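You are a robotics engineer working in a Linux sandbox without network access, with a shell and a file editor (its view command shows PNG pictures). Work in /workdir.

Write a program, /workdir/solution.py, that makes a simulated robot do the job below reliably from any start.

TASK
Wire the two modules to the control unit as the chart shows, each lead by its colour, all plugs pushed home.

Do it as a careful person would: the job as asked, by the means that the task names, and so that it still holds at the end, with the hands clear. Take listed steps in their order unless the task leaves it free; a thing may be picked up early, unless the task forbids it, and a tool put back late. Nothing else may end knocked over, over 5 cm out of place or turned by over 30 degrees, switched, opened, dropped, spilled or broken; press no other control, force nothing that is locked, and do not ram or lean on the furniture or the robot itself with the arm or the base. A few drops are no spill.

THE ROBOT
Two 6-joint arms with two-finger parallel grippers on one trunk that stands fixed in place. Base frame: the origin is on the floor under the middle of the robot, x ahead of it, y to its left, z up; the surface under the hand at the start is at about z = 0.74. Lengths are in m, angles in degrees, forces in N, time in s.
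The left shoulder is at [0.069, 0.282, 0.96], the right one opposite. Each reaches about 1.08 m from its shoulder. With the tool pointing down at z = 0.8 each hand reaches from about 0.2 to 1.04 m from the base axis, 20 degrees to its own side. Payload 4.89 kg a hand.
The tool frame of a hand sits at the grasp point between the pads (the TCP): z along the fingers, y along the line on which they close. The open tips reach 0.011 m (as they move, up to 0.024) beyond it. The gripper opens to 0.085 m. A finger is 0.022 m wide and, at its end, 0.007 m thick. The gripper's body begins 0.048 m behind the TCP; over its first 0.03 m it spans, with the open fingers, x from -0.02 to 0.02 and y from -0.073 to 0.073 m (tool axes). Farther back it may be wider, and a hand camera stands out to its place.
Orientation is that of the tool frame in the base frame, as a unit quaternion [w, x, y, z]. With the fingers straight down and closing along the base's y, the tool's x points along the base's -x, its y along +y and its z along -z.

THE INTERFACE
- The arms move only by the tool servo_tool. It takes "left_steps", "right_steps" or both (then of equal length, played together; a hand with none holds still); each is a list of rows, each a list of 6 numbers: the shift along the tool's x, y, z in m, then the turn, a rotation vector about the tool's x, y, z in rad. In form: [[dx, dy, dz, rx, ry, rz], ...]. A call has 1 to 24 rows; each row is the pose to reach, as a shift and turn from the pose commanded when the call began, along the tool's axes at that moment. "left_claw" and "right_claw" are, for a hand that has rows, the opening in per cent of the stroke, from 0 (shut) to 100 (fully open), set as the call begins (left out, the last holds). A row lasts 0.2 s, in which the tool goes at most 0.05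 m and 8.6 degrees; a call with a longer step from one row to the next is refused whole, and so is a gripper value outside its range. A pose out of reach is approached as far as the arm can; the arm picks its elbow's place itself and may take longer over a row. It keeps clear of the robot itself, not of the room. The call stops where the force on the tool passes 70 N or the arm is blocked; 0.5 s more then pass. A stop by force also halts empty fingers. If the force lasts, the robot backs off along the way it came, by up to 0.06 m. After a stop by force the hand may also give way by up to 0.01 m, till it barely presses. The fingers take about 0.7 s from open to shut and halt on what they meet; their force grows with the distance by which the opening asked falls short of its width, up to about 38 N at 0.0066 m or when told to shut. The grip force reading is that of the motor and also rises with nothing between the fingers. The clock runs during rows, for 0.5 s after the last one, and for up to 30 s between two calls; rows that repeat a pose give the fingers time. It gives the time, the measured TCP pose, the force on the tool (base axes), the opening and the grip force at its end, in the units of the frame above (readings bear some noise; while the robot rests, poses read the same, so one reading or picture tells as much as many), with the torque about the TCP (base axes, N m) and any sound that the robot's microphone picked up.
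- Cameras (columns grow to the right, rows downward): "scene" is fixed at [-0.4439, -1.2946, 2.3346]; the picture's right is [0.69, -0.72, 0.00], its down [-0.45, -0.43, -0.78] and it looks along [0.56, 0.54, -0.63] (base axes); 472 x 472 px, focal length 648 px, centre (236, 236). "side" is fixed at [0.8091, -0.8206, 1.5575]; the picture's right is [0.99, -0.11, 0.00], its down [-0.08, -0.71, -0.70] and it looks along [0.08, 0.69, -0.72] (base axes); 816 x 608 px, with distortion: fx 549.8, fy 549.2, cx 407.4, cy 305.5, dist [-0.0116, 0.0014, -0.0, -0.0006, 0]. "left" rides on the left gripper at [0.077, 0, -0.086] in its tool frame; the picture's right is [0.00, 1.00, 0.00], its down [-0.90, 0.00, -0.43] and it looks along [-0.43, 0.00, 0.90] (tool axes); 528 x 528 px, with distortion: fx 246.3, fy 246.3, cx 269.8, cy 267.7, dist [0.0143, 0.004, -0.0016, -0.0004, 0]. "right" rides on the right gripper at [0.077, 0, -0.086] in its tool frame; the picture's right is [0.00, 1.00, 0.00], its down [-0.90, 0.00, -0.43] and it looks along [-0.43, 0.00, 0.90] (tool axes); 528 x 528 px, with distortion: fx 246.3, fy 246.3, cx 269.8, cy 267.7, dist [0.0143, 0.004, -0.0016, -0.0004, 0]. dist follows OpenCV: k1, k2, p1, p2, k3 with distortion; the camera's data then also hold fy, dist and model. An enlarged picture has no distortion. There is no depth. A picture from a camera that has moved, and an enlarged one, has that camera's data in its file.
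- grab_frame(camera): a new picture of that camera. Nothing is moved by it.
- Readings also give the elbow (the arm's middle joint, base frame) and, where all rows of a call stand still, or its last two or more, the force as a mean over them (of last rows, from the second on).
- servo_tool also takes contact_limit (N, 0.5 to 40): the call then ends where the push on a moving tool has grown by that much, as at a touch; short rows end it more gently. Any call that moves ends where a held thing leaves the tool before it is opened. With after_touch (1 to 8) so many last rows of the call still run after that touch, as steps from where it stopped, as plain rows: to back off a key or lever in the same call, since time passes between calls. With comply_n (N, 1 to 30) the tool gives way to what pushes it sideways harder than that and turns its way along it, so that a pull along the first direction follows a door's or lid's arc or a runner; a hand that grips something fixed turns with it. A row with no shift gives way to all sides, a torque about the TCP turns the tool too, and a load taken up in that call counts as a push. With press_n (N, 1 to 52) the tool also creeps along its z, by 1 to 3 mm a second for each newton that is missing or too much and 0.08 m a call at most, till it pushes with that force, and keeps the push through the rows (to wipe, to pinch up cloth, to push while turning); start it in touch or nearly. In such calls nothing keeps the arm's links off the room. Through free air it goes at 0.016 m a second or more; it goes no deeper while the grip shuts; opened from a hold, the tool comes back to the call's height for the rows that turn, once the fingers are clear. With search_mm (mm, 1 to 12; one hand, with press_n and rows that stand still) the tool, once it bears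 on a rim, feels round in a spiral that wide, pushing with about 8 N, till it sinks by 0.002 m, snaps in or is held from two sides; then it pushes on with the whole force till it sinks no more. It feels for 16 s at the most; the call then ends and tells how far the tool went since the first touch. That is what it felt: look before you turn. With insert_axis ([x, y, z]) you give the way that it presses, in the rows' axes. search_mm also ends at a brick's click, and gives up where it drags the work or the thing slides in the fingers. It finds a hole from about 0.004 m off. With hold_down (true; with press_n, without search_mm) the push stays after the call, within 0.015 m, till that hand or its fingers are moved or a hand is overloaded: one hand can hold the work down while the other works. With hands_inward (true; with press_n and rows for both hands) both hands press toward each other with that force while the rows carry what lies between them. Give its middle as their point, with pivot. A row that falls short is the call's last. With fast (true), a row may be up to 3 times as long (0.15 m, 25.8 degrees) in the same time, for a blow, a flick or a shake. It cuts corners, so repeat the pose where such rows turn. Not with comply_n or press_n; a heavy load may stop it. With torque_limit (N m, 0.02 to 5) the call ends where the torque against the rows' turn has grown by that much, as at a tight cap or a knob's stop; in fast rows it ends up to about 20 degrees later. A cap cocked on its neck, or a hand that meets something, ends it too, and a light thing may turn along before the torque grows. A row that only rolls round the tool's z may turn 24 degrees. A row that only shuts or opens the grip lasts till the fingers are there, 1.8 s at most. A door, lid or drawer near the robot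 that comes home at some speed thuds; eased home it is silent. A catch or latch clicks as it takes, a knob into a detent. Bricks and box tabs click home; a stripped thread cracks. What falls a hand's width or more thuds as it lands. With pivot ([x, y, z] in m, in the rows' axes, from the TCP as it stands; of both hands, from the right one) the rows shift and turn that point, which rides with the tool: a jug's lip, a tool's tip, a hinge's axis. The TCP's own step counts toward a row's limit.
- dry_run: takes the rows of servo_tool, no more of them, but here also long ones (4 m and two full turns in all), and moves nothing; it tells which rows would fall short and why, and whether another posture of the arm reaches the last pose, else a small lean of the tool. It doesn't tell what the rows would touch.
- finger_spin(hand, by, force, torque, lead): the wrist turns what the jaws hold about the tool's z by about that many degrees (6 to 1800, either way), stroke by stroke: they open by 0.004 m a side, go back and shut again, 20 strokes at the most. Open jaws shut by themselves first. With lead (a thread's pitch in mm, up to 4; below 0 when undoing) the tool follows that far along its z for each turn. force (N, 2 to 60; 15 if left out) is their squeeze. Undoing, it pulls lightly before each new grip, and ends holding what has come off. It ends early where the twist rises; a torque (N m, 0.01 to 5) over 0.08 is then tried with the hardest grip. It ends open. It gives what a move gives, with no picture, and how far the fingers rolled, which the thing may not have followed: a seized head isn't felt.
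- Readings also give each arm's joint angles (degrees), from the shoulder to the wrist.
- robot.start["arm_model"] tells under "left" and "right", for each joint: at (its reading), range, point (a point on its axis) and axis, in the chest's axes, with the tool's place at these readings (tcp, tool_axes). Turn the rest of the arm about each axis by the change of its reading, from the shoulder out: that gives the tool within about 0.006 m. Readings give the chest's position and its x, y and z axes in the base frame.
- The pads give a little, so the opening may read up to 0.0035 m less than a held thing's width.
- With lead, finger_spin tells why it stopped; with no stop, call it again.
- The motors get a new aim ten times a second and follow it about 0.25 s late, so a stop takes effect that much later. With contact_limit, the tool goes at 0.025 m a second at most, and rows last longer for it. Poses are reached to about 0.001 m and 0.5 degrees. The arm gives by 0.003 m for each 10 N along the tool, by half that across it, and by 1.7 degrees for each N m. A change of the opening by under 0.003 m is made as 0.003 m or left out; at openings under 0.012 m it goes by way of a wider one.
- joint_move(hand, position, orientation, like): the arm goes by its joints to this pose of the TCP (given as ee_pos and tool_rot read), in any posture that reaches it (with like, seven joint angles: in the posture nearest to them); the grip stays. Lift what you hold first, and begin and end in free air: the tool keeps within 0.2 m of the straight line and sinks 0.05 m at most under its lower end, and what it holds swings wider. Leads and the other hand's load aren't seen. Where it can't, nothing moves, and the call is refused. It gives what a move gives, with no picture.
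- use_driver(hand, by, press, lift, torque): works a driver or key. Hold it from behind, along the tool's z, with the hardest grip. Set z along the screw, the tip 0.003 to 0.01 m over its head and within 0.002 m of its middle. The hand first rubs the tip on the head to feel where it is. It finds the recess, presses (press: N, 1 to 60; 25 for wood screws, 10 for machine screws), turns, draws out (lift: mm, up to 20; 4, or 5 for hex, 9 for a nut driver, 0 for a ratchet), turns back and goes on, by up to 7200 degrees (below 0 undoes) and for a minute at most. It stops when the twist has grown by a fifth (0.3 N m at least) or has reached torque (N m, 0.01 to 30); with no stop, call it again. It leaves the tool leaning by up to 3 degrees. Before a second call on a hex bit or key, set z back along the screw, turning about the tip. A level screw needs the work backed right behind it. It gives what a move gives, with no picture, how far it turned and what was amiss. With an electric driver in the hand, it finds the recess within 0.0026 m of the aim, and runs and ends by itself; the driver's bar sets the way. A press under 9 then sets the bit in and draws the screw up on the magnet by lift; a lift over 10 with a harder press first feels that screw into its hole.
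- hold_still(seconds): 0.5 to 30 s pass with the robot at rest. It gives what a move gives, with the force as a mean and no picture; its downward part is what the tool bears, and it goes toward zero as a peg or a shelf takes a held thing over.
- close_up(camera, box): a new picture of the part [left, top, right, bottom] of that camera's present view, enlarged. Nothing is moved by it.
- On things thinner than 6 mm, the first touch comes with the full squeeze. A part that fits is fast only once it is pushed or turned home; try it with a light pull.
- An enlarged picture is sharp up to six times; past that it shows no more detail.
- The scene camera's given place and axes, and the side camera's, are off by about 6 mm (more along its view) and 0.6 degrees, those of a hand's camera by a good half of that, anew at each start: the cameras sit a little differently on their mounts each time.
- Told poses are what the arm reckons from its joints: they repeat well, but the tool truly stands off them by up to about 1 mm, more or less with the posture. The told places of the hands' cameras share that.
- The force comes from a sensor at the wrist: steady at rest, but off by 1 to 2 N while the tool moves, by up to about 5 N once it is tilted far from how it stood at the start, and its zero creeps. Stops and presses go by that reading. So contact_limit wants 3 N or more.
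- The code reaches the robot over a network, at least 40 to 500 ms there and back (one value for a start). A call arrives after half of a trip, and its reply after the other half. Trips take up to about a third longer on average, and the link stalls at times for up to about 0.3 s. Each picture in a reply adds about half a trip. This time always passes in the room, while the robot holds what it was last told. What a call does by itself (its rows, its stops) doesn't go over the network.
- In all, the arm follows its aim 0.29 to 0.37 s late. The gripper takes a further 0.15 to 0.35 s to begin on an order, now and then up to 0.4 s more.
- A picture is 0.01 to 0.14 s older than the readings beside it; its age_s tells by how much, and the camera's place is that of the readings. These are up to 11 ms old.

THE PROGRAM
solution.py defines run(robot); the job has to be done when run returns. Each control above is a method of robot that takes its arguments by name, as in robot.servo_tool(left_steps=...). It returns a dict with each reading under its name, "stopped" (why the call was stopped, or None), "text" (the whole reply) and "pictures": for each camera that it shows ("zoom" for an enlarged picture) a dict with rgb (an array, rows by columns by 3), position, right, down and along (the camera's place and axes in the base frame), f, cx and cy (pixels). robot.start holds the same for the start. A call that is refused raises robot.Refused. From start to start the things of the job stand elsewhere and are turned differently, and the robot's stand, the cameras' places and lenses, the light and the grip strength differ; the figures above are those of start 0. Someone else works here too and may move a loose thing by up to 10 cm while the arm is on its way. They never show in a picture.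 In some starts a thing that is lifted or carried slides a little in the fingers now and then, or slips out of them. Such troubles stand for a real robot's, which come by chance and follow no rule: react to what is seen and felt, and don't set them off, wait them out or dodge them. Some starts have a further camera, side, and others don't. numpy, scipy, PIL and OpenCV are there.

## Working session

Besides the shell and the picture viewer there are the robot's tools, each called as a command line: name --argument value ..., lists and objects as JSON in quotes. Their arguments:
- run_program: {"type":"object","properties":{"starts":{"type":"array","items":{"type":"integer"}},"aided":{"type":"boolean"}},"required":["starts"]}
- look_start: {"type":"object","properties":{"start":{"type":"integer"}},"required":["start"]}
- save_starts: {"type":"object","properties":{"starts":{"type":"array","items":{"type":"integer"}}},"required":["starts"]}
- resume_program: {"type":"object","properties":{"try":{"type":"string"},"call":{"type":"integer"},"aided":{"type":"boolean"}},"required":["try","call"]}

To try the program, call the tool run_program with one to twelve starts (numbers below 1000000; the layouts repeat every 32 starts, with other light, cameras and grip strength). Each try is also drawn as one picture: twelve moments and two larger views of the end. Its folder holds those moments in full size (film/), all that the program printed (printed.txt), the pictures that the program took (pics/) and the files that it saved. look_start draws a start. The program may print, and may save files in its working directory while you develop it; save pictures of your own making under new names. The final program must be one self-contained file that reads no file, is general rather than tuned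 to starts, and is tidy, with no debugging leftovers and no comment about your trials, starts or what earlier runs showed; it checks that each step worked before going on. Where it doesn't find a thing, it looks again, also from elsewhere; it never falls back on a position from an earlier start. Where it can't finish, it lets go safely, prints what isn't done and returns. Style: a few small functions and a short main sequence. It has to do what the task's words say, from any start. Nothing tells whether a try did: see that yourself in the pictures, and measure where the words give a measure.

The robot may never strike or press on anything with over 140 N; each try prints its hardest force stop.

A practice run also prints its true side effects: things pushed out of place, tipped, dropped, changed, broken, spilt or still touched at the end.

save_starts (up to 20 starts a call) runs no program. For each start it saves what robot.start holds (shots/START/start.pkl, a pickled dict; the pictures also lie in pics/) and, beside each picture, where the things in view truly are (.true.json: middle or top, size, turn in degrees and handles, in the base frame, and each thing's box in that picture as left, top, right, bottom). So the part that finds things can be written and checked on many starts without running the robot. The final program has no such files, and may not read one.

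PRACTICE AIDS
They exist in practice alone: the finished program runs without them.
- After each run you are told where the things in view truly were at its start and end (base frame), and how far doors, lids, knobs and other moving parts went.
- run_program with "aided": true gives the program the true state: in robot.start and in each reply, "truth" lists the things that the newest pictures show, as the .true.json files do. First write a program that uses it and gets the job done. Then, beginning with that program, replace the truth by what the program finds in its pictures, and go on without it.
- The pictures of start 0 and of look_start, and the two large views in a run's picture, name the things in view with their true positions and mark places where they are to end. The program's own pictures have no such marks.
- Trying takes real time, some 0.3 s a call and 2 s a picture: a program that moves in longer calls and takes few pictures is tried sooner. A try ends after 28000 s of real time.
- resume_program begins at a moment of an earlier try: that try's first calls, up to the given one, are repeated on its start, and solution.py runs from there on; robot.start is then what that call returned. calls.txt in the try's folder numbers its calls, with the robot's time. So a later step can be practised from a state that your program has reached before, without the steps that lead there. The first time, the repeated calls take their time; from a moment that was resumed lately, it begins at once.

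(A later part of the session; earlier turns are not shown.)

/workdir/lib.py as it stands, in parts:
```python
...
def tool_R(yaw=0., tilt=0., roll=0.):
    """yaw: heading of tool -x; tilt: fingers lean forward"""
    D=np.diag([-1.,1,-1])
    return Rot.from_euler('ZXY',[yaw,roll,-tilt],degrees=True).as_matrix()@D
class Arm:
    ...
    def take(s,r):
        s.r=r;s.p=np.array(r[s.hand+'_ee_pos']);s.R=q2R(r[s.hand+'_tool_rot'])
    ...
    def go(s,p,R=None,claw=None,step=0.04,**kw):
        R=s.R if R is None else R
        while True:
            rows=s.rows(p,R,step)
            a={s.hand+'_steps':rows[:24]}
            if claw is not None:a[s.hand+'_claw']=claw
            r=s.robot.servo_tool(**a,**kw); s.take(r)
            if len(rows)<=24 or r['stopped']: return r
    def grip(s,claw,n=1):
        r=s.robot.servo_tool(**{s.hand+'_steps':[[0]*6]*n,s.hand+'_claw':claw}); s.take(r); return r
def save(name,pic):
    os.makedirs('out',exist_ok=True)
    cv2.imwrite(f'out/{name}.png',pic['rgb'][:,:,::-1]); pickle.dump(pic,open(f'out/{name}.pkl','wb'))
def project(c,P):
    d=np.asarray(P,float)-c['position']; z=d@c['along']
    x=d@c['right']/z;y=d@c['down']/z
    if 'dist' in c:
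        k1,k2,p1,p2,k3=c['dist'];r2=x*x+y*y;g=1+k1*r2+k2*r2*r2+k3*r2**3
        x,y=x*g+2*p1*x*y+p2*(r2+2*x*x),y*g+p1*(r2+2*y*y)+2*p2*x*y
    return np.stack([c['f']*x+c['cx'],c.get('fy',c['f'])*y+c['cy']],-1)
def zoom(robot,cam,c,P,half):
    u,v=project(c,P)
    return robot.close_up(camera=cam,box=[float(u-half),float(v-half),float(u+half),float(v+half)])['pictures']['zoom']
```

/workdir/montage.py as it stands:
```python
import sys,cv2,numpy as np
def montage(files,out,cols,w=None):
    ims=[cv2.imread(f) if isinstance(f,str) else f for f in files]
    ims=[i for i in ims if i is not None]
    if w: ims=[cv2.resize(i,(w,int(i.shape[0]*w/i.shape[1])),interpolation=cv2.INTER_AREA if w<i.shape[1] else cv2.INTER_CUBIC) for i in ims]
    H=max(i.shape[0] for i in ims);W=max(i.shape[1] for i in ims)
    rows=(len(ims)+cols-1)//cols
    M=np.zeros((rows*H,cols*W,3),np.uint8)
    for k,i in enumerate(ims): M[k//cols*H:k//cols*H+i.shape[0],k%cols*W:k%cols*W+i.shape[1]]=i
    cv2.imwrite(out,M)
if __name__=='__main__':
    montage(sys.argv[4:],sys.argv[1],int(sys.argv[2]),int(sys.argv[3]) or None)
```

View /workdir/tmp/m1.png

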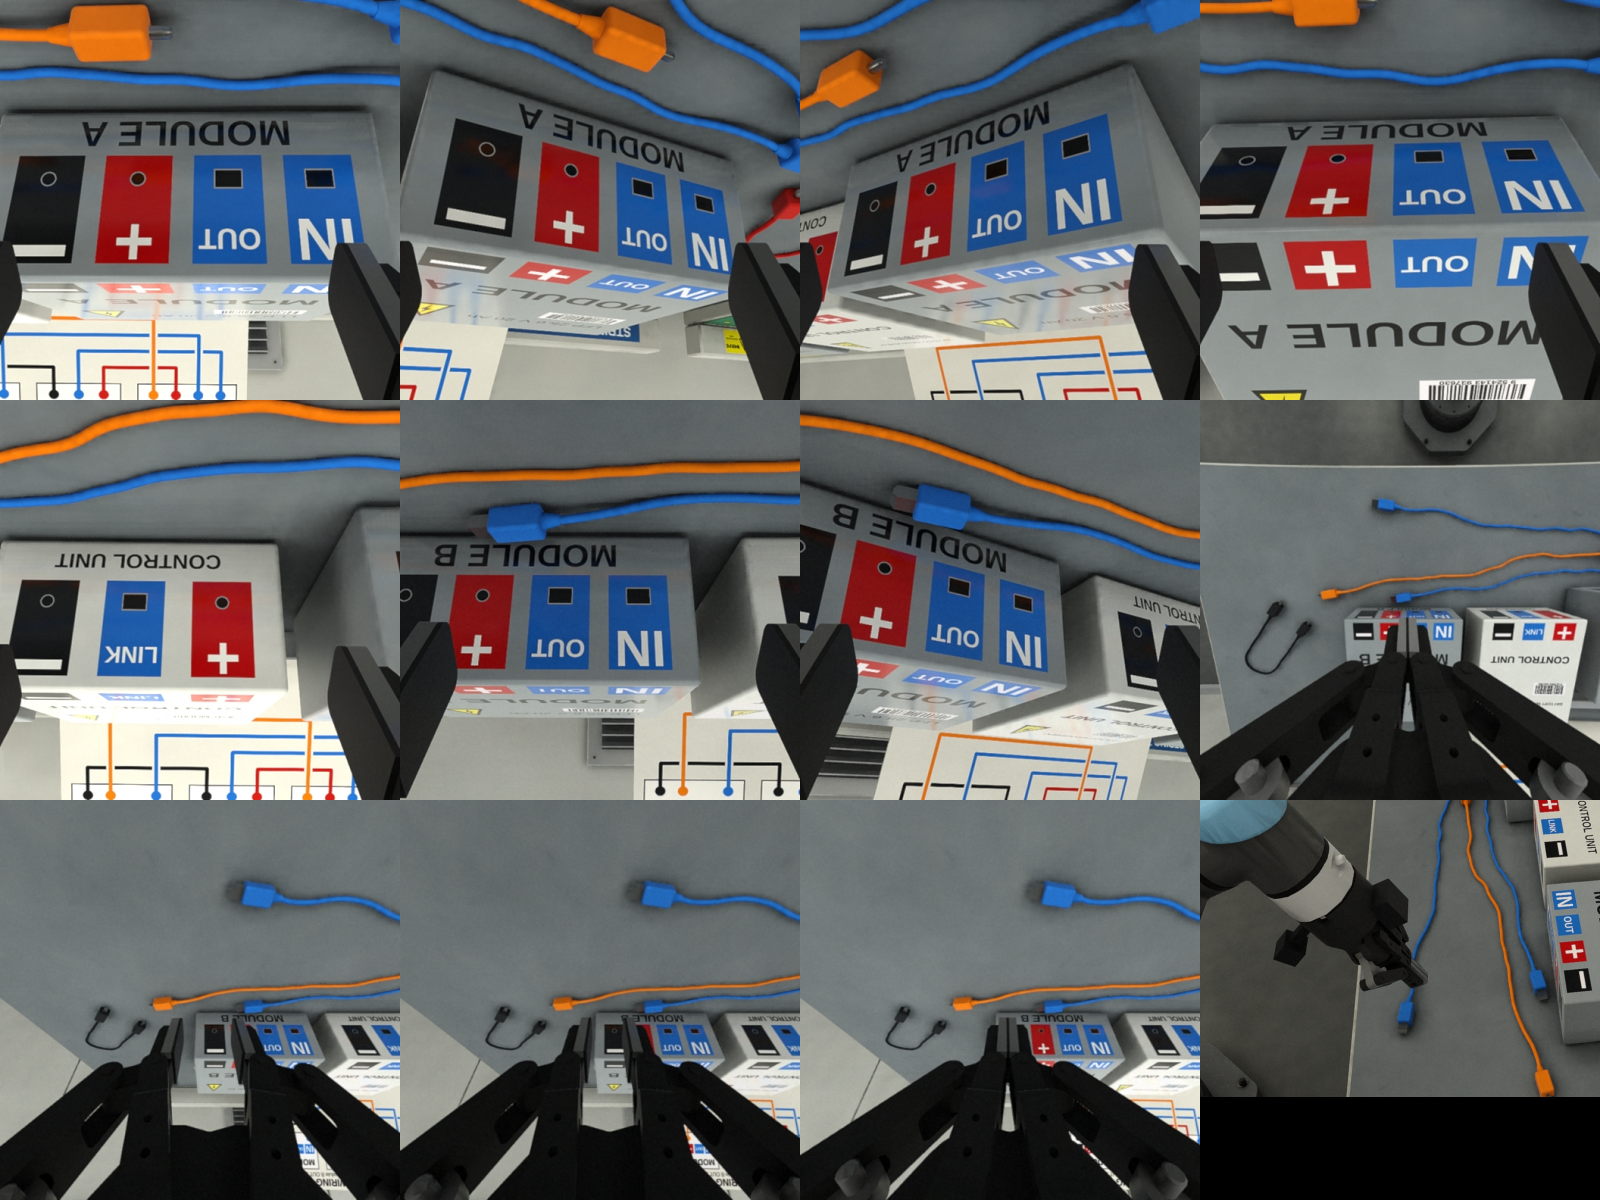

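```bash
cd /workdir; cat > tmp/tri.py <<'E'
import sys;sys.path.insert(0,'/workdir')
from lib import *
from scipy.optimize import least_squares
from montage import montage
o='runs/004_start0/out/'
def load(n): return pickle.load(open(o+n+'.pkl','rb'))
def rect(c,org,ax,ay,W,H,res):
    u,v=np.meshgrid((np.arange(W)-W/2+.5)*res,(H/2-np.arange(H)-.5)*res)
    P=org+u[...,None]*ax+v[...,None]*ay
    uv=project(c,P).astype(np.float32)-0.5
    return cv2.remap(c['rgb'],uv[...,0],uv[...,1],cv2.INTER_LINEAR)
outs=[]
for nm,org in (('A',[0.85,0.222,0.786]),('C',[0.87,0.03,0.786]),('B',[0.87,-0.218,0.786])):
    cs=[load(f'{nm}{i}z') for i in range(4)]
    def ims(x,res=0.001,W=150,H=60):
        a=np.radians(x[1]);return [rect(c,np.array([x[0],org[1],org[2]+0.012]),np.array([np.sin(a),-np.cos(a),0]),np.array([0,0,1.]),W,H,res).astype(float) for c in cs]
    best=None
    for X in np.arange(0.82,0.92,0.002):
        for a in np.arange(-8,8.1,1):
            I=ims([X,a]);e=np.mean(np.var([i[...,2]-i[...,0] for i in I[:3]],0))
            if best is None or e<best[0]:best=(e,X,a)
    e,X0,a0=best
    for X in np.arange(X0-0.002,X0+0.002,0.0002):
        for a in np.arange(a0-1,a0+1,.2):
            I=ims([X,a]);e=np.mean(np.var([i[...,2]-i[...,0] for i in I[:3]],0))
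            if e<best[0]:best=(e,X,a)
    print(nm,best)
    e,X,a=best;a=np.radians(a)
    for k,c in enumerate(cs):
        im=rect(c,np.array([X,org[1],org[2]]),np.array([np.sin(a),-np.cos(a),0]),np.array([0,0,1.]),1100,500,0.0002)
        if k==0: outs.append(im[:,:,::-1])
        f=im.astype(float)
        for cn,m in (('red',f[...,0]-f[...,1]>50),('blue',f[...,2]-f[...,0]>60)):
            n,lab,st,_=cv2.connectedComponentsWithStats(m.astype(np.uint8))
            for i in range(1,n):
                if st[i,4]>15000:
                    x,y,w,h=st[i,:4]
                    sub=(lab==i)
                    wr=np.median([np.ptp(np.nonzero(r)[0])+1 for r in sub if r.any()])
                    hr=np.median([np.ptp(np.nonzero(r)[0])+1 for r in sub.T if r.any()])
                    # holes
                    cnts,hi=cv2.findContours(sub.astype(np.uint8),cv2.RETR_CCOMP,cv2.CHAIN_APPROX_NONE)
                    hs=[cv2.boundingRect(cc) for cc,hh in zip(cnts,hi[0]) if hh[3]>=0 and cv2.contourArea(cc)>300]
                    hs=max(hs,key=lambda b:b[1]) if hs else (0,0,0,0)
                    print(' ',k,cn,'u %.1f z %.1f w %.1f h %.1f'%((x+w/2-550)*.2,786+(250-y-h/2)*.2,wr*.2,hr*.2),'hole u %.1f z %.1f w %.1f h %.1f'%((hs[0]+hs[2]/2-550)*.2,786+(250-hs[1]-hs[3]/2)*.2,(hs[2]-2)*.2,(hs[3]-2)*.2))
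montage(outs,'tmp/m1.png',1)
E
python3 tmp/tri.py
```

```text
A (np.float64(615.9710617283951), np.float64(0.8241999999999997), np.float64(-0.20000000000000018))
  0 red u 33.2 z 797.7 w 34.4 h 55.6 hole u 33.1 z 783.1 w 7.8 h 7.8
  0 blue u -58.6 z 797.2 w 35.6 h 56.2 hole u -58.7 z 782.3 w 15.0 h 11.0
  0 blue u -12.2 z 797.4 w 34.8 h 56.2 hole u -12.4 z 782.7 w 14.8 h 11.0
  1 red u 34.5 z 800.2 w 34.2 h 54.4 hole u 34.2 z 785.8 w 8.0 h 7.6
  1 blue u -11.0 z 799.8 w 34.8 h 54.8 hole u -11.5 z 785.1 w 15.0 h 11.0
  1 blue u -57.4 z 799.3 w 35.6 h 55.4 hole u -57.9 z 784.6 w 15.0 h 11.2
  2 red u 34.4 z 795.7 w 34.2 h 56.4 hole u 34.6 z 780.8 w 8.0 h 8.0
  2 blue u -10.8 z 795.1 w 34.6 h 56.8 hole u -10.7 z 779.9 w 15.0 h 11.8
  2 blue u -57.0 z 794.4 w 35.4 h 57.4 hole u -57.0 z 779.1 w 15.2 h 11.8
  3 red u 32.7 z 799.0 w 34.0 h 55.2 hole u 32.7 z 784.1 w 7.8 h 7.8
  3 blue u -12.5 z 797.4 w 34.8 h 55.8 hole u -12.7 z 782.1 w 15.0 h 11.4
  3 blue u -59.0 z 795.7 w 35.8 h 56.6 hole u -59.2 z 780.1 w 15.2 h 11.8
C (np.float64(332.09422222222224), np.float64(0.8695999999999998), np.float64(-1.799999999999999))
  0 red u -13.1 z 797.8 w 35.0 h 56.0 hole u -13.1 z 782.9 w 7.8 h 7.8
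  0 blue u 37.7 z 797.8 w 34.2 h 55.4 hole u 37.5 z 783.1 w 14.6 h 11.0
  1 red u -12.3 z 799.6 w 35.0 h 55.0 hole u -12.7 z 785.0 w 7.8 h 7.6
  1 blue u 38.2 z 799.9 w 34.0 h 54.4 hole u 37.8 z 785.4 w 14.4 h 10.8
  2 red u -12.3 z 795.8 w 34.8 h 56.8 hole u -12.2 z 780.7 w 8.0 h 7.8
  2 blue u 38.3 z 796.2 w 33.8 h 56.0 hole u 38.4 z 781.2 w 14.8 h 11.2
  3 red u -13.5 z 797.9 w 34.8 h 55.8 hole u -13.6 z 782.9 w 8.0 h 7.8
  3 blue u 37.0 z 799.2 w 33.8 h 54.8 hole u 36.9 z 784.1 w 14.6 h 11.4
B (np.float64(100.03197530864198), np.float64(0.8711999999999999), np.float64(1.0))
  0 red u 21.0 z 792.6 w 34.8 h 56.0 hole u 21.1 z 777.8 w 8.2 h 8.0
  0 blue u -70.3 z 793.9 w 34.6 h 55.4 hole u -70.6 z 779.0 w 14.8 h 11.2
  0 blue u -24.7 z 793.2 w 34.6 h 55.8 hole u -24.9 z 778.4 w 15.0 h 11.2
  1 red u 20.6 z 791.7 w 34.8 h 56.4 hole u 20.3 z 776.7 w 8.2 h 8.2
  1 blue u -70.9 z 792.9 w 34.6 h 56.2 hole u -71.3 z 777.9 w 15.0 h 11.4
  1 blue u -25.2 z 792.4 w 34.6 h 56.2 hole u -25.7 z 777.3 w 15.0 h 11.4
  2 red u 20.6 z 793.0 w 35.2 h 55.8 hole u 20.8 z 778.1 w 8.0 h 7.8
  2 blue u -71.0 z 794.3 w 34.8 h 55.4 hole u -71.1 z 779.6 w 15.0 h 11.2
  2 blue u -25.3 z 793.5 w 34.8 h 55.6 hole u -25.3 z 778.8 w 15.0 h 11.2
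  3 red u 22.1 z 789.7 w 29.2 h 44.2 hole u 22.2 z 774.1 w 8.4 h 8.2
  3 blue u -70.7 z 792.2 w 35.0 h 56.4 hole u -71.0 z 776.8 w 14.8 h 11.6
  3 blue u -24.5 z 790.8 w 35.2 h 56.8 hole u -24.7 z 775.6 w 15.0 h 11.6
```

View /workdir/tmp/m1.png

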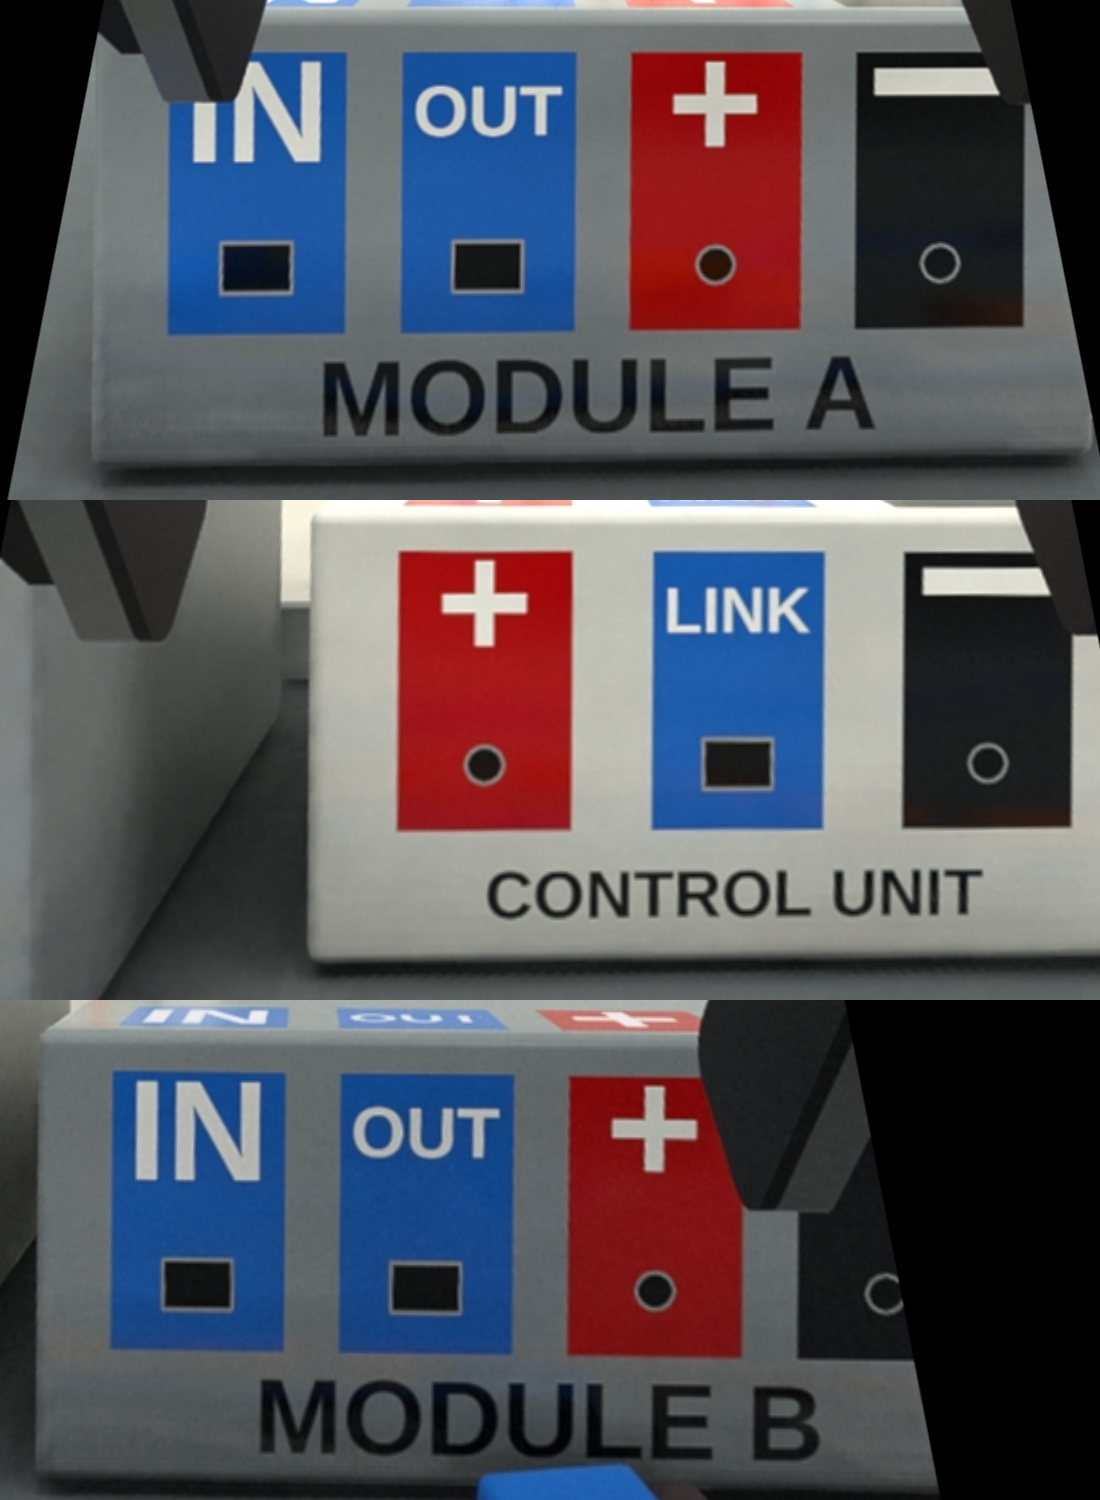

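```bash
cd /workdir; cat > solution.py <<'E'
import sys,os
sys.path.insert(0,'/workdir')
from lib import *
def shot(robot,A,name,P=None,half=100):
    r=robot.grab_frame(camera=A.hand);c=r['pictures'][A.hand];c['tp']=A.p;c['tR']=A.R;save(name,c)
    if P is not None:
        z=zoom(robot,A.hand,c,P,half);z['tp']=A.p;z['tR']=A.R;save(name+'z',z)
def show(tag,r,h='left'):
    print(tag,r['stopped'],r[h+'_ee_pos'],r[h+'_contact_force'],r[h+'_moment'],r[h+'_grip_width'],[l for l in r['text'].split('\n') if not l.startswith(('left','right','chest','time'))])
def truth(r,n):
    print('   ',[(t['centre'],t.get('yaw'),t.get('tilt')) for t in r['truth'] if n in t['name']])
def run(robot):
    L=Arm(robot,'left');R=Arm(robot,'right')
    tilt=20
    P=np.array([0.751,0.316,0.748]);hd=80
    n=np.array([np.cos(np.radians(hd)),np.sin(np.radians(hd)),0])
    G=P-n*0.0035
    Rm=tool_R(hd,tilt)
    off=0.012
    p=G-Rm[:,2]*off
    L.go(p+[0,0,0.08],Rm,claw=42);shot(robot,L,'pre',P,60)
    L.go(p+[0,0,0.015],Rm)
    r=L.go(p-[0,0,0.01],Rm,contact_limit=4);show('touch',r)
    r=L.go(L.p+[0,0,0.002],Rm);show('up',r)
    shot(robot,L,'at',P,50)
    r=L.grip(0,3);show('grip',r)
    Gt=L.R.T@(G-L.p);print('G in tool',Gt)
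    shot(robot,L,'held',P,50)
    r=L.go(L.p+[0,0,0.06]);show('lift',r)
    shot(robot,L,'lift',L.p+L.R@Gt,50)
    a=np.radians(2);nx=np.array([np.cos(a),np.sin(a),0]);ny=np.array([-nx[1],nx[0],0])
    S=np.array([0.925,0.222,0.780])-0.1*nx+0.0675*ny
    Rm=tool_R(2,tilt)
    def tcp(gap): return S-nx*(0.017+0.013+gap)-Rm@Gt
    r=L.go(tcp(0.05)+[0,0,0.02],Rm);show('carry',r)
    r=L.go(tcp(0.01),Rm);show('pre',r);truth(r,'blue plug')
    shot(robot,L,'front',L.p+L.R@Gt,70)
    r=L.go(tcp(-0.02),Rm,contact_limit=5);show('in',r);print('gap',(S-L.p-L.R@Gt)@nx-0.03)
    shot(robot,L,'in1',L.p+L.R@Gt,70)
    ax=list(L.R.T@nx)
    r=robot.servo_tool(left_steps=[[0]*6]*5,press_n=30,search_mm=5,insert_axis=ax);L.take(r);show('search',r);print('gap',(S-L.p-L.R@Gt)@nx-0.03,r['time_s']);truth(r,'blue plug');truth(r,'module')
    shot(robot,L,'in2',L.p+L.R@Gt,70)
    r=L.grip(40,3);show('open',r)
    r=L.go(L.p+[-0.03,0,0.08]);show('up',r)
    shot(robot,L,'after',S,70)
    L.go([0.8,0.42,0.86],tool_R(-70,10),claw=100);shot(robot,L,'aside',S,50)
E
```

```text
(no output)
```

run_program --starts '[0]' --aided true

```text
start 0: the program ran to its end; ended at 40 s after 31 calls; force stops 0; side effects: none; picture: runs/005_start0/film.png
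truly, at the start (base frame, m): red lead middle [0.912, 0.479, 0.744]; red plug middle [0.811, 0.463, 0.748], turned 119.0 degrees; red plug middle [0.846, 0.402, 0.748], turned 119.0 degrees; blue lead middle [0.81, 0.064, 0.743]; blue plug middle [0.79, 0.349, 0.748], turned 2.0 degrees; blue plug middle [0.847, -0.22, 0.748], turned -170.0 degrees; black lead middle [0.97, -0.521, 0.744]; black plug middle [0.917, -0.434, 0.748], turned 52.0 degrees; black plug middle [0.873, -0.489, 0.748], turned 52.0 degrees; blue lead middle [0.71, 0.032, 0.743]; blue plug middle [0.751, 0.316, 0.748], turned -10.0 degrees; blue plug middle [0.671, -0.252, 0.748], turned 172.0 degrees; orange lead middle [0.794, -0.091, 0.743]; orange plug middle [0.761, 0.191, 0.748], turned 3.0 degrees; orange plug middle [0.84, -0.372, 0.748], turned -170.0 degrees; first string module middle [0.925, 0.222, 0.786], turned -88.0 degrees
truly, at the end (base frame, m): red lead middle [0.912, 0.479, 0.744]; red plug middle [0.811, 0.463, 0.748], turned 119.0 degrees; red plug middle [0.846, 0.402, 0.748], turned 119.0 degrees; blue lead middle [0.81, 0.064, 0.743]; blue plug middle [0.79, 0.349, 0.748], turned 2.0 degrees; blue plug middle [0.847, -0.22, 0.748], turned -170.0 degrees; black lead middle [0.97, -0.521, 0.744]; black plug middle [0.917, -0.434, 0.748], turned 52.0 degrees; black plug middle [0.873, -0.489, 0.748], turned 52.0 degrees; blue lead middle [0.68, 0.073, 0.75]; blue plug middle [0.805, 0.284, 0.783], turned -86.0 degrees; blue plug middle [0.675, -0.207, 0.748], turned -174.0 degrees; orange lead middle [0.794, -0.091, 0.743]; orange plug middle [0.761, 0.191, 0.748], turned 3.0 degrees; orange plug middle [0.84, -0.372, 0.748], turned -170.0 degrees; first string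 module middle [0.925, 0.222, 0.786], turned -88.0 degrees
touch stopped in row 1 (left hand): the force on the tool changed by as much as was asked; the commanded pose now lies on the row's line, as far along as the tool got [0.7496, 0.3087, 0.7651] [-0.2, 0.4, 1.3] [-0.05, 0.01, 0.01] 0.0355 ["stopped in row 1 (left hand): the force on the tool changed by as much as was asked; the commanded pose now lies on the row's line, as far along as the tool got"]
up None [0.7494, 0.3089, 0.767] [-0.3, 0.8, -0.6] [-0.11, -0.07, -0.03] 0.0355 []
grip None [0.7494, 0.309, 0.7671] [-0.5, 0.4, -0.4] [-0.06, -0.08, -0.03] 0.0168 []
G in tool [ 0.0030464  -0.00025602  0.01921128]
lift None [0.7496, 0.3087, 0.8266] [0.5, 0.8, -1.2] [-0.09, 0.04, 0.01] 0.0168 []
carry None [0.7399, 0.2833, 0.8197] [1.0, 0.2, -0.8] [-0.04, 0.07, -0.02] 0.0173 []
pre None [0.7782, 0.2852, 0.7985] [0.9, 0.3, -0.7] [-0.06, 0.05, -0.01] 0.0173 []
    [([0.79, 0.349, 0.748], 2.0, 90), ([0.847, -0.22, 0.748], -170.0, 90), ([0.786, 0.285, 0.779], -87.0, 90), ([0.676, -0.211, 0.748], -175.0, 90)]
in stopped in row 1 (left hand): the force on the tool changed by as much as was asked; the commanded pose now lies on the row's line, as far along as the tool got [0.7888, 0.2849, 0.7989] [0.8, 0.6, -0.5] [-0.09, 0.06, -0.05] 0.0168 ["stopped in row 1 (left hand): the force on the tool changed by as much as was asked; the commanded pose now lies on the row's line, as far along as the tool got"]
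gap 0.00020129168410340514
search stopped in row 5 (left hand): it sank and bears again, or is held from two sides; the commanded pose is now the measured one [0.8006, 0.2848, 0.8038] [-2.1, 0.0, -0.4] [-0.01, -0.1, -0.05] 0.0168 ['the left tool went since the first touch: [0.0084, -0.0003, 0.0036]', 'stopped in row 5 (left hand): it sank and bears again, or is held from two sides; the commanded pose is now the measured one']
gap -0.008868420445506158 31.9
    [([0.79, 0.349, 0.748], 2.0, 90), ([0.847, -0.22, 0.748], -170.0, 90), ([0.805, 0.285, 0.784], -87.0, 86), ([0.675, -0.207, 0.748], -174.0, 90)]
    [([0.925, 0.222, 0.786], -88.0, 0)]
open None [0.8005, 0.2847, 0.8037] [0.1, 0.5, -0.4] [-0.09, -0.03, -0.04] 0.034 []
up None [0.7708, 0.285, 0.8831] [1.1, -0.5, -0.5] [0.08, 0.1, -0.02] 0.034 []
```

```bash
cd /workdir; o=runs/005_start0/out; python3 montage.py tmp/m1.png 4 400 $o/{prez,atz,liftz,frontz,in1z,in2z,afterz,asidez}.png
```

```text
(no output)
```

View /workdir/tmp/m1.png

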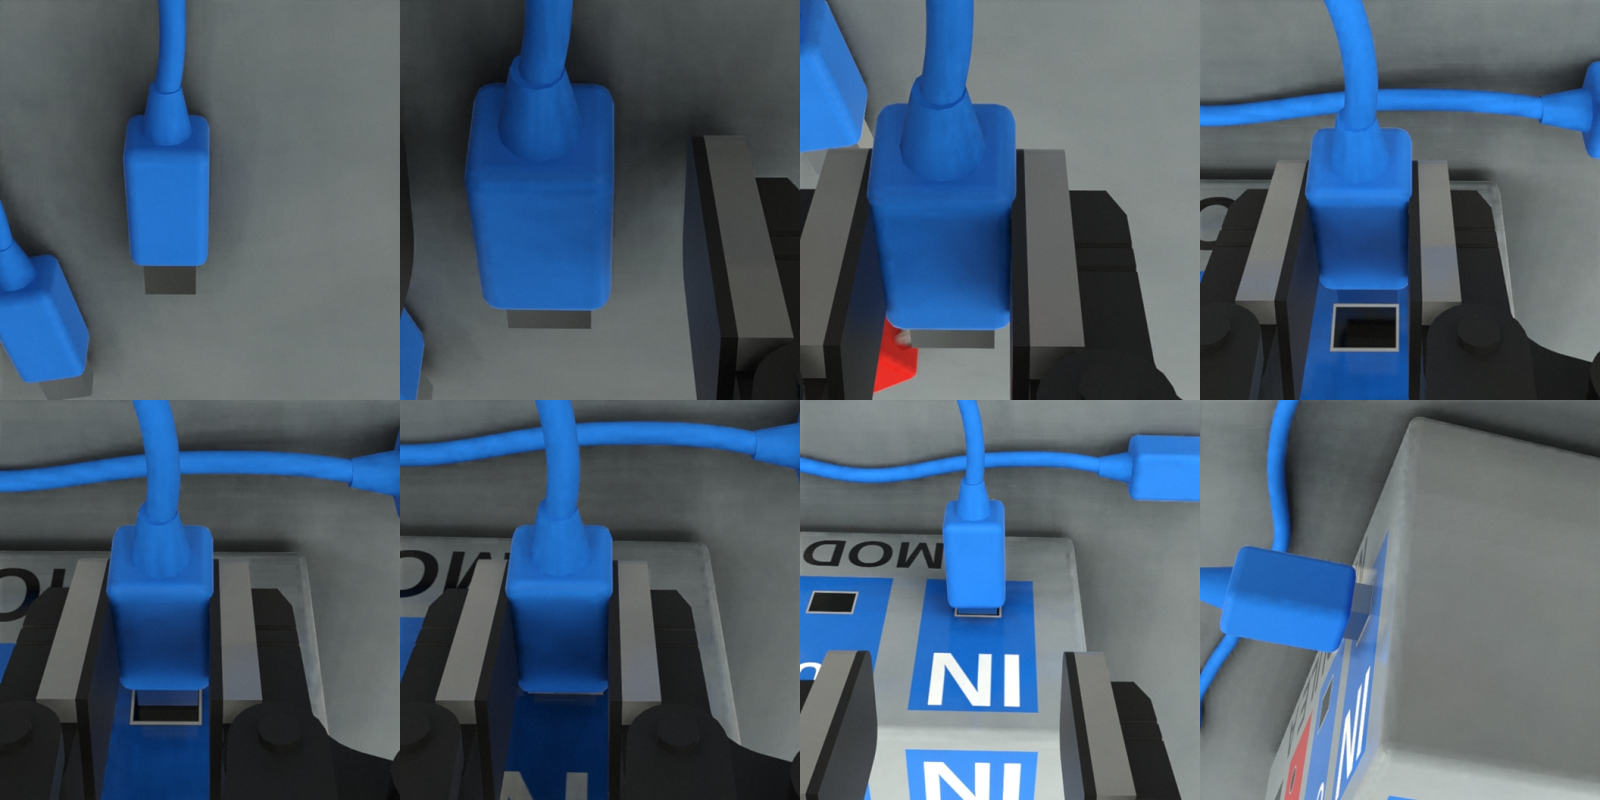

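```bash
cd /workdir; cat > tmp/bundle.py <<'E'
import sys;sys.path.insert(0,'/workdir')
from lib import *
from scipy.optimize import least_squares
from scipy.ndimage import map_coordinates
from montage import montage
o='runs/004_start0/out/'
def load(n): return pickle.load(open(o+n+'.pkl','rb'))
def corr(c,d):
    R=np.stack([c['right'],c['down'],c['along']],1);R2=R@Rot.from_rotvec(d[3:]).as_matrix()
    return dict(c,position=c['position']+R@d[:3],right=R2[:,0],down=R2[:,1],along=R2[:,2])
views=[(n,'L',load(f'{n}{i}z')) for n in 'AC' for i in range(4)]+[('B','R',load(f'B{i}z')) for i in range(4)]
names=['Ax','Ay','Aa','Cx','Cy','Ca','Bx','By','Ba','pm','pc','w','z0','z1','zt','tw','t0','t1','bias','z0c','z1c','ztc']
x0=np.array([.8242,.2115,0,.8696,-.007,-.03,.8712,-.216,.017,.0455,.0505,.0345,.768,.824,.833,.0345,.005,.035,0,.768,.824,.833]+[0]*12)
def model(x,n):
    g=dict(zip(names,x));cx,cy,a=g[n+'x'],g[n+'y'],g[n+'a']
    N=np.array([np.cos(a),np.sin(a),0]);U=np.array([-N[1],N[0],0]);Z=np.array([0,0,1.]);O=np.array([cx,cy,0])
    labs=[(g['pc'],'r'),(0,'b'),(-g['pc'],'k')] if n=='C' else [(1.5*g['pm'],'b'),(.5*g['pm'],'b'),(-.5*g['pm'],'r'),(-1.5*g['pm'],'k')]
    s='c' if n=='C' else ''
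    P=[];D=[];K=[];T=[];t=np.linspace(-.8,.8,9)
    for u,k in labs:
        for top,(c,e1,e2) in enumerate(((O+u*U+Z*(g['z0'+s]+g['z1'+s])/2,U*g['w']/2,Z*(g['z1'+s]-g['z0'+s])/2),(O+u*U+Z*g['zt'+s]+N*(g['t0']+g['t1'])/2,U*g['tw']/2,N*(g['t1']-g['t0'])/2))):
            for a_,b_ in ((e1,e2),(-e1,e2),(e2,e1),(-e2,e1)):
                for tt in t: P.append(c+a_+tt*b_);D.append((a_/np.linalg.norm(a_),b_/np.linalg.norm(b_)));K.append(k);T.append(top)
    return np.array(P),np.array(D),np.array(K),np.array(T)
def cam(x,h,c): return corr(c,x[-12:-6] if h=='L' else x[-6:])
def measure(x,reach):
    obs=[]
    for n,h,c in views:
        cc=cam(x,h,c);P,D,K,T=model(x,n)
        uv=project(cc,P);tg=project(cc,P+D[:,1]*1e-4)-uv;out=project(cc,P+D[:,0]*1e-4)-uv
        nr=np.stack([tg[:,1],-tg[:,0]],1);nr/=np.linalg.norm(nr,axis=1)[:,None];nr*=np.sign((nr*out).sum(1))[:,None]
        s=np.arange(-reach,reach+.01,.5);q=uv[:,None]+s[None,:,None]*nr[:,None]-.5
        f=c['rgb'].astype(float);pr=np.stack([map_coordinates(f[...,k],[q[...,1],q[...,0]],order=1,cval=-999) for k in range(3)],-1)
        ch=np.where((K=='b')[:,None],pr[...,2]-pr[...,0],np.where((K=='r')[:,None],pr[...,0]-pr[...,1],-pr.mean(-1)))
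        g=ch[:,:-8]-ch[:,8:];j=g.argmax(1);idx=[];pos=[]
        for i in range(len(P)):
            if pr[i].min()<0 or g[i,j[i]]<40:continue
            a,b=pr[i,j[i]],pr[i,j[i]+8]
            if np.ptp(b)>35 or b.mean()<60:continue
            if K[i]=='k' and (a.max()>60 or T[i]==0 and 0):continue
            seg=ch[i,j[i]:j[i]+9];w=np.clip(seg[:-1]-seg[1:],0,None)**2
            idx.append(i);pos.append(uv[i]+nr[i]*(w@(s[j[i]:j[i]+8]+.25)/w.sum()))
        obs.append((np.array(idx),np.array(pos),nr[idx]))
    return obs
def res(x,obs,split=False):
    r=[];M={n:model(x,n)[0] for n in 'ABC'}
    for (n,h,c),(idx,pos,nr) in zip(views,obs):
        r.append(((project(cam(x,h,c),M[n][idx])-pos)*nr).sum(1)+x[18])
    if split:return r
    return np.concatenate(r+[x[-12:]/np.array([.003]*3+[.006]*3+[.003]*3+[.006]*3),(x[:22]-x0[:22])*np.r_[[1]*18,1,1,1,1]])
x=x0.copy()
for reach,fs in ((14,3),(12,2),(8,1),(5,.5),(5,.5)):
    obs=measure(x,reach)
    x=least_squares(res,x,args=(obs,),loss='cauchy',f_scale=fs,x_scale=.001,max_nfev=25).x
    print([ '%d:%.2f'%(len(r),np.median(np.abs(r))) for r in res(x,obs,True)])
print({k:round(v,5) for k,v in zip(names,x)});print(np.round(x[-12:]*1000,2))
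ims=[]
for n,h,c in [views[i] for i in (1,3,7)]:
    im=c['rgb'][:,:,::-1].copy()
    for p in project(cam(x,h,c),model(x,n)[0]): cv2.circle(im,tuple(int(v) for v in p),1,(0,255,0),-1)
    ims.append(im)
montage(ims,'tmp/m1.png',3)
pickle.dump(x,open('tmp/x004.pkl','wb'))
E
time python3 tmp/bundle.py
```

```text
['221:0.36', '240:0.35', '242:0.19', '254:0.11', '169:0.63', '171:0.37', '178:0.21', '187:0.27', '190:0.26', '207:0.19', '240:0.27', '196:0.25']
['225:0.35', '250:0.31', '244:0.21', '256:0.10', '171:0.52', '172:0.32', '178:0.24', '187:0.25', '209:0.28', '211:0.16', '242:0.25', '202:0.25']
['226:0.34', '251:0.31', '243:0.21', '257:0.09', '171:0.55', '172:0.22', '180:0.24', '189:0.23', '209:0.28', '211:0.15', '245:0.25', '203:0.25']
['225:0.36', '251:0.30', '243:0.20', '257:0.08', '172:0.38', '174:0.16', '180:0.25', '189:0.14', '206:0.27', '211:0.14', '244:0.24', '203:0.26']
['225:0.35', '251:0.30', '243:0.20', '257:0.08', '172:0.38', '174:0.16', '180:0.25', '189:0.14', '206:0.27', '211:0.14', '244:0.23', '203:0.25']
{'Ax': np.float64(0.82462), 'Ay': np.float64(0.22004), 'Aa': np.float64(0.03432), 'Cx': np.float64(0.86989), 'Cy': np.float64(0.00128), 'Ca': np.float64(0.0017), 'Bx': np.float64(0.87036), 'By': np.float64(-0.21811), 'Ba': np.float64(0.00242), 'pm': np.float64(0.04547), 'pc': np.float64(0.0506), 'w': np.float64(0.03447), 'z0': np.float64(0.7692), 'z1': np.float64(0.82488), 'zt': np.float64(0.83296), 'tw': np.float64(0.03452), 't0': np.float64(0.00601), 't1': np.float64(0.03641), 'bias': np.float64(-0.0418), 'z0c': np.float64(0.76926), 'z1c': np.float64(0.8248), 'ztc': np.float64(0.83301)}
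[ 8.81 -0.11  1.1   1.67 -2.43 -7.37 -1.45  3.89 -0.89  1.99 -4.54 -6.36]
real	0m8.268s
user	0m10.357s
sys	0m0.231s
```

View /workdir/tmp/m1.png

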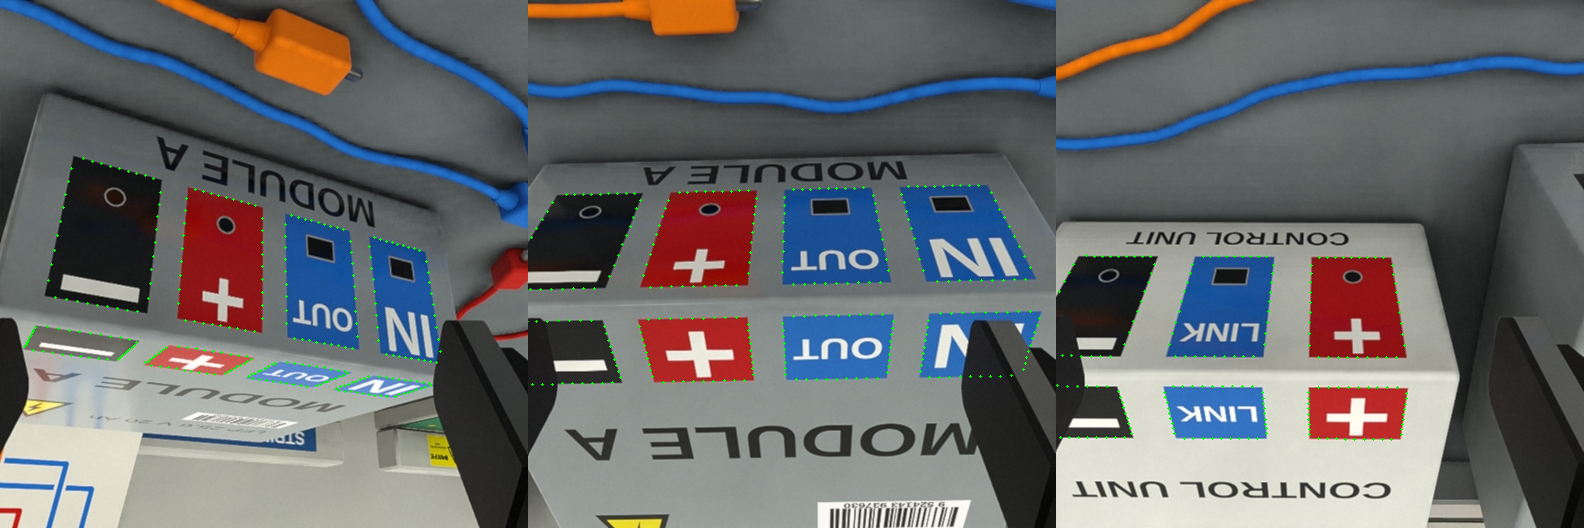

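```bash
cd /workdir; cat > solution.py <<'E'
import sys,os
sys.path.insert(0,'/workdir')
from lib import *
def shot(robot,A,name,P=None,half=100):
    r=robot.grab_frame(camera=A.hand);c=r['pictures'][A.hand];c['tp']=A.p;c['tR']=A.R;save(name,c)
    if P is not None:
        z=zoom(robot,A.hand,c,P,half);z['tp']=A.p;z['tR']=A.R;save(name+'z',z)
def side(robot,name,P=(0.8,0.25,0.78),half=110): save(name,zoom(robot,'side',robot.start['pictures']['side'],P,half))
def show(tag,r,h='left'):
    print(tag,r[h+'_ee_pos'],r[h+'_contact_force'],r[h+'_moment'],r[h+'_grip_width'],[l[:110] for l in r['text'].split('\n') if not l.startswith(('left','right','chest','time'))])
def truth(r,n):
    o=[(t['centre'],t.get('yaw'),t.get('tilt'),t.get('foot_top_z')) for t in r['truth'] if n in t['name']];print('   ',o);return o
def dirv(h): return np.array([np.cos(np.radians(h)),np.sin(np.radians(h)),0])
def pick(L,G,yaw,tilt):
    Rm=tool_R(yaw,tilt);t=np.radians(abs(tilt))
    h=0.0015+0.0235*np.cos(t)+0.011*np.sin(t)-0.008
    p=G-Rm[:,2]*h/np.cos(t)
    L.go(p+[0,0,0.13],Rm,claw=38);L.go(p+[0,0,0.01],Rm);r=L.go(p,Rm,contact_limit=6);show('down',r,L.hand)
    r=L.grip(0,3);show('grip',r,L.hand)
    return L.R.T@(G-L.p)
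def insert(robot,L,Gt,S,yaw,tilt,nose,name):
    nx=dirv(yaw);Rm=tool_R(yaw,tilt);h=L.hand
    def tcp(gap): return S-nx*(0.015+nose+gap)-Rm@Gt
    def gap(): print('    gap',round((S-L.p-L.R@Gt)@nx-0.015,4))
    r=L.go(tcp(0.01),Rm);r=L.go(tcp(0.004),Rm);show('pre',r,h)
    shot(robot,L,name+'front',L.p+L.R@Gt,60)
    r=L.go(tcp(-0.02),Rm,contact_limit=5);show('in',r,h);gap()
    for f in (8,16,24,32,40,48):
        r=robot.servo_tool(**{h+'_steps':[[0]*6]*5},press_n=f,insert_axis=list(L.R.T@nx));L.take(r);show('press%d'%f,r,h);gap()
    truth(r,name+' plug');truth(r,'module')
    shot(robot,L,name+'in',L.p+L.R@Gt,60)
    r=L.grip(38,3);show('open',r,h)
    r=L.go(L.p+[-0.02,0,0.08]);show('up',r,h)
    shot(robot,L,name+'after',S,60)
def run(robot):
    L=Arm(robot,'left');R=Arm(robot,'right')
    Gt=pick(L,np.array([0.846,0.402,0.748]),29,0)
    def at(G,yaw,tilt): 
        Rm=tool_R(yaw,tilt);return L.go(np.array(G)-Rm@Gt,Rm)
    at([0.846,0.402,0.78],29,0);side(robot,'s1')
    at([0.76,0.38,0.78],60,0)
    at([0.73,0.30,0.78],90,0)
    at([0.73,0.2,0.78],100,0);side(robot,'s2')
    r=at([0.73,0.08,0.78],120,0);truth(r,'red plug');side(robot,'s3')
    r=at([0.74,0.06,0.749],120,0);L.grip(38,3);L.go(L.p+[0,0,0.13]);r=L.go([0.7,0.15,0.9],tool_R(0,0));shot(robot,L,'t1');r=L.grip(38);o=truth(r,'red plug');side(robot,'s4')
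    c,yaw,_,_=min(o,key=lambda t:t[0][1])
    Gt=pick(L,np.array(c),(yaw+90+180)%360-180,20)
    L.go(L.p+[0,0,0.04])
    insert(robot,L,Gt,np.array([0.8698,0.0506,0.7822]),0,20,0.010,'red')
    r=L.go([0.68,0.2,0.9],tool_R(0,0),claw=100);shot(robot,L,'t2');r=L.grip(100);truth(r,'plug');side(robot,'s5')
    L.go([0.85,0.13,0.87],tool_R(-70,10));shot(robot,L,'aside',[0.8698,0.0506,0.7822],50)
E
```

```text
(no output)
```

run_program --starts '[0]' --aided true

```text
start 0: the program ran to its end; ended at 65 s after 48 calls; force stops 1, the hardest at 70 N; side effects: none; picture: runs/006_start0/film.png
truly, at the start (base frame, m): red lead middle [0.912, 0.479, 0.744]; red plug middle [0.811, 0.463, 0.748], turned 119.0 degrees; red plug middle [0.846, 0.402, 0.748], turned 119.0 degrees; blue lead middle [0.81, 0.064, 0.743]; blue plug middle [0.79, 0.349, 0.748], turned 2.0 degrees; blue plug middle [0.847, -0.22, 0.748], turned -170.0 degrees; black lead middle [0.97, -0.521, 0.744]; black plug middle [0.917, -0.434, 0.748], turned 52.0 degrees; black plug middle [0.873, -0.489, 0.748], turned 52.0 degrees; blue lead middle [0.71, 0.032, 0.743]; blue plug middle [0.751, 0.316, 0.748], turned -10.0 degrees; blue plug middle [0.671, -0.252, 0.748], turned 172.0 degrees; orange lead middle [0.794, -0.091, 0.743]; orange plug middle [0.761, 0.191, 0.748], turned 3.0 degrees; orange plug middle [0.84, -0.372, 0.748], turned -170.0 degrees; first string module middle [0.925, 0.222, 0.786], turned -88.0 degrees
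truly, at the end (base frame, m): red lead middle [0.715, 0.142, 0.757]; red plug middle [0.578, 0.105, 0.731], turned 123.0 degrees; red plug middle [0.816, 0.044, 0.748], turned -157.0 degrees; blue lead middle [0.81, 0.064, 0.743]; blue plug middle [0.79, 0.349, 0.748], turned 2.0 degrees; blue plug middle [0.847, -0.22, 0.748], turned -171.0 degrees; black lead middle [0.97, -0.521, 0.744]; black plug middle [0.917, -0.434, 0.748], turned 52.0 degrees; black plug middle [0.873, -0.489, 0.748], turned 52.0 degrees; blue lead middle [0.708, 0.033, 0.743]; blue plug middle [0.751, 0.316, 0.748], turned -10.0 degrees; blue plug middle [0.671, -0.252, 0.748], turned 172.0 degrees; orange lead middle [0.795, -0.09, 0.743]; orange plug middle [0.761, 0.192, 0.748], turned 6.0 degrees; orange plug middle [0.84, -0.372, 0.748], turned -170.0 degrees; first string module middle [0.925, 0.222, 0.786], turned -88.0 degrees
4024, 0.7656] [-0.3, 0.0, 0.2] [-0.01, -0.04, 0.01] 0.0328 []
grip [0.8459, 0.4024, 0.7655] [-0.1, -0.2, 0.1] [0.03, -0.01, 0.01] 0.0168 []
    [([0.561, 0.28, 0.716], 82.0, 53, [0.694, 0.737]), ([0.73, 0.079, 0.781], -150.0, 90, [0.773, 0.789])]
    [([0.607, 0.12, 0.547], 157.0, 8, [0.521, 0.573]), ([0.727, 0.07, 0.749], -20.0, 90, [0.74, 0.757])]
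down [0.724, 0.0635, 0.7741] [-0.5, 0.3, 1.7] [-0.11, 0.03, 0.02] 0.0328 ['stopped in row 1 (left hand): the force on the tool changed by as much as was asked; the commanded pose now li']
grip [0.724, 0.0632, 0.7751] [-0.1, -0.1, 2.4] [-0.06, 0.04, 0.0] 0.03 []
pre [0.8326, 0.051, 0.8075] [0.6, 0.2, -0.2] [-0.06, 0.09, -0.01] 0.03 []
in [0.8523, 0.0511, 0.808] [0.3, 0.2, -0.5] [-0.07, 0.07, -0.02] 0.03 ['stopped in row 1 (left hand): the force on the tool changed by as much as was asked; the commanded pose now li']
    gap -0.005
press8 [0.8526, 0.0503, 0.809] [-3.2, 0.2, -0.8] [-0.1, 0.06, 0.01] 0.03 []
    gap -0.0051
press16 [0.8528, 0.0506, 0.8089] [-6.6, 0.9, -1.6] [-0.14, 0.19, 0.02] 0.03 []
    gap -0.0052
press24 [0.853, 0.05, 0.8093] [-38.9, 6.6, 13.3] [-0.27, 0.82, 0.04] 0.03 []
    gap -0.0052
press32 [0.853, 0.0499, 0.8086] [-51.0, 6.2, 22.6] [0.07, 1.32, 0.2] 0.03 []
    gap -0.005
press40 [0.8531, 0.0498, 0.8089] [-0.9, 1.2, -0.3] [-0.16, 0.04, -0.04] 0.03 ['stops so far: 1, the hardest at 70 N', 'stopped in row 5 (left hand): the force on the tool passed its limit at 70 N (the readings are from after the ']
    gap -0.0049
press48 [0.8539, 0.0484, 0.808] [-65.8, 12.1, 26.2] [-0.55, 1.6, -0.82] 0.03 ['stops so far: 1, the hardest at 70 N']
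    gap -0.0045
    [([0.576, 0.114, 0.733], 116.0, 68, [0.712, 0.753]), ([0.86, 0.049, 0.781], -176.0, 90, [0.772, 0.79])]
    []
open [0.8538, 0.0479, 0.8072] [0.5, 0.1, -0.6] [-0.02, 0.02, -0.01] 0.0328 ['stops so far: 1, the hardest at 70 N']
up [0.8346, 0.0482, 0.886] [1.5, -0.4, -0.4] [0.06, 0.17, -0.01] 0.0328 ['stops so far: 1, the hardest at 70 N']
    [([0.578, 0.105, 0.731], 123.0, 64, [0.711, 0.75]), ([0.816, 0.044, 0.748], -157.0, 91, [0.74, 0.757]), ([0.79, 0.349, 0.748], 2.0, 90, [0.74, 0.756]), ([0.847, -0.22, 0.748], -171.0, 90, [0.74, 0.756]), ([0.917, -0.434, 0.748], 52.0, 90, [0.74, 0.756]), ([0.873, -0.489, 0.748], 52.0, 90, [0.74, 0.756]), ([0.751, 0.316, 0.748], -10.0, 90, [0.74, 0.756]), ([0.671, -0.252, 0.748], 172.0, 90, [0.74, 0.756]), ([0.761, 0.192, 0.748], 6.0, 90, [0.74, 0.756]), ([0.84, -0.372, 0.748], -170.0, 90, [0.74, 0.756])]
```

```bash
cd /workdir; o=runs/006_start0/out; python3 montage.py tmp/m1.png 4 380 $o/{s1,s2,s3,s4,t1,redfrontz,redinz,s5}.png
```

```text
(no output)
```

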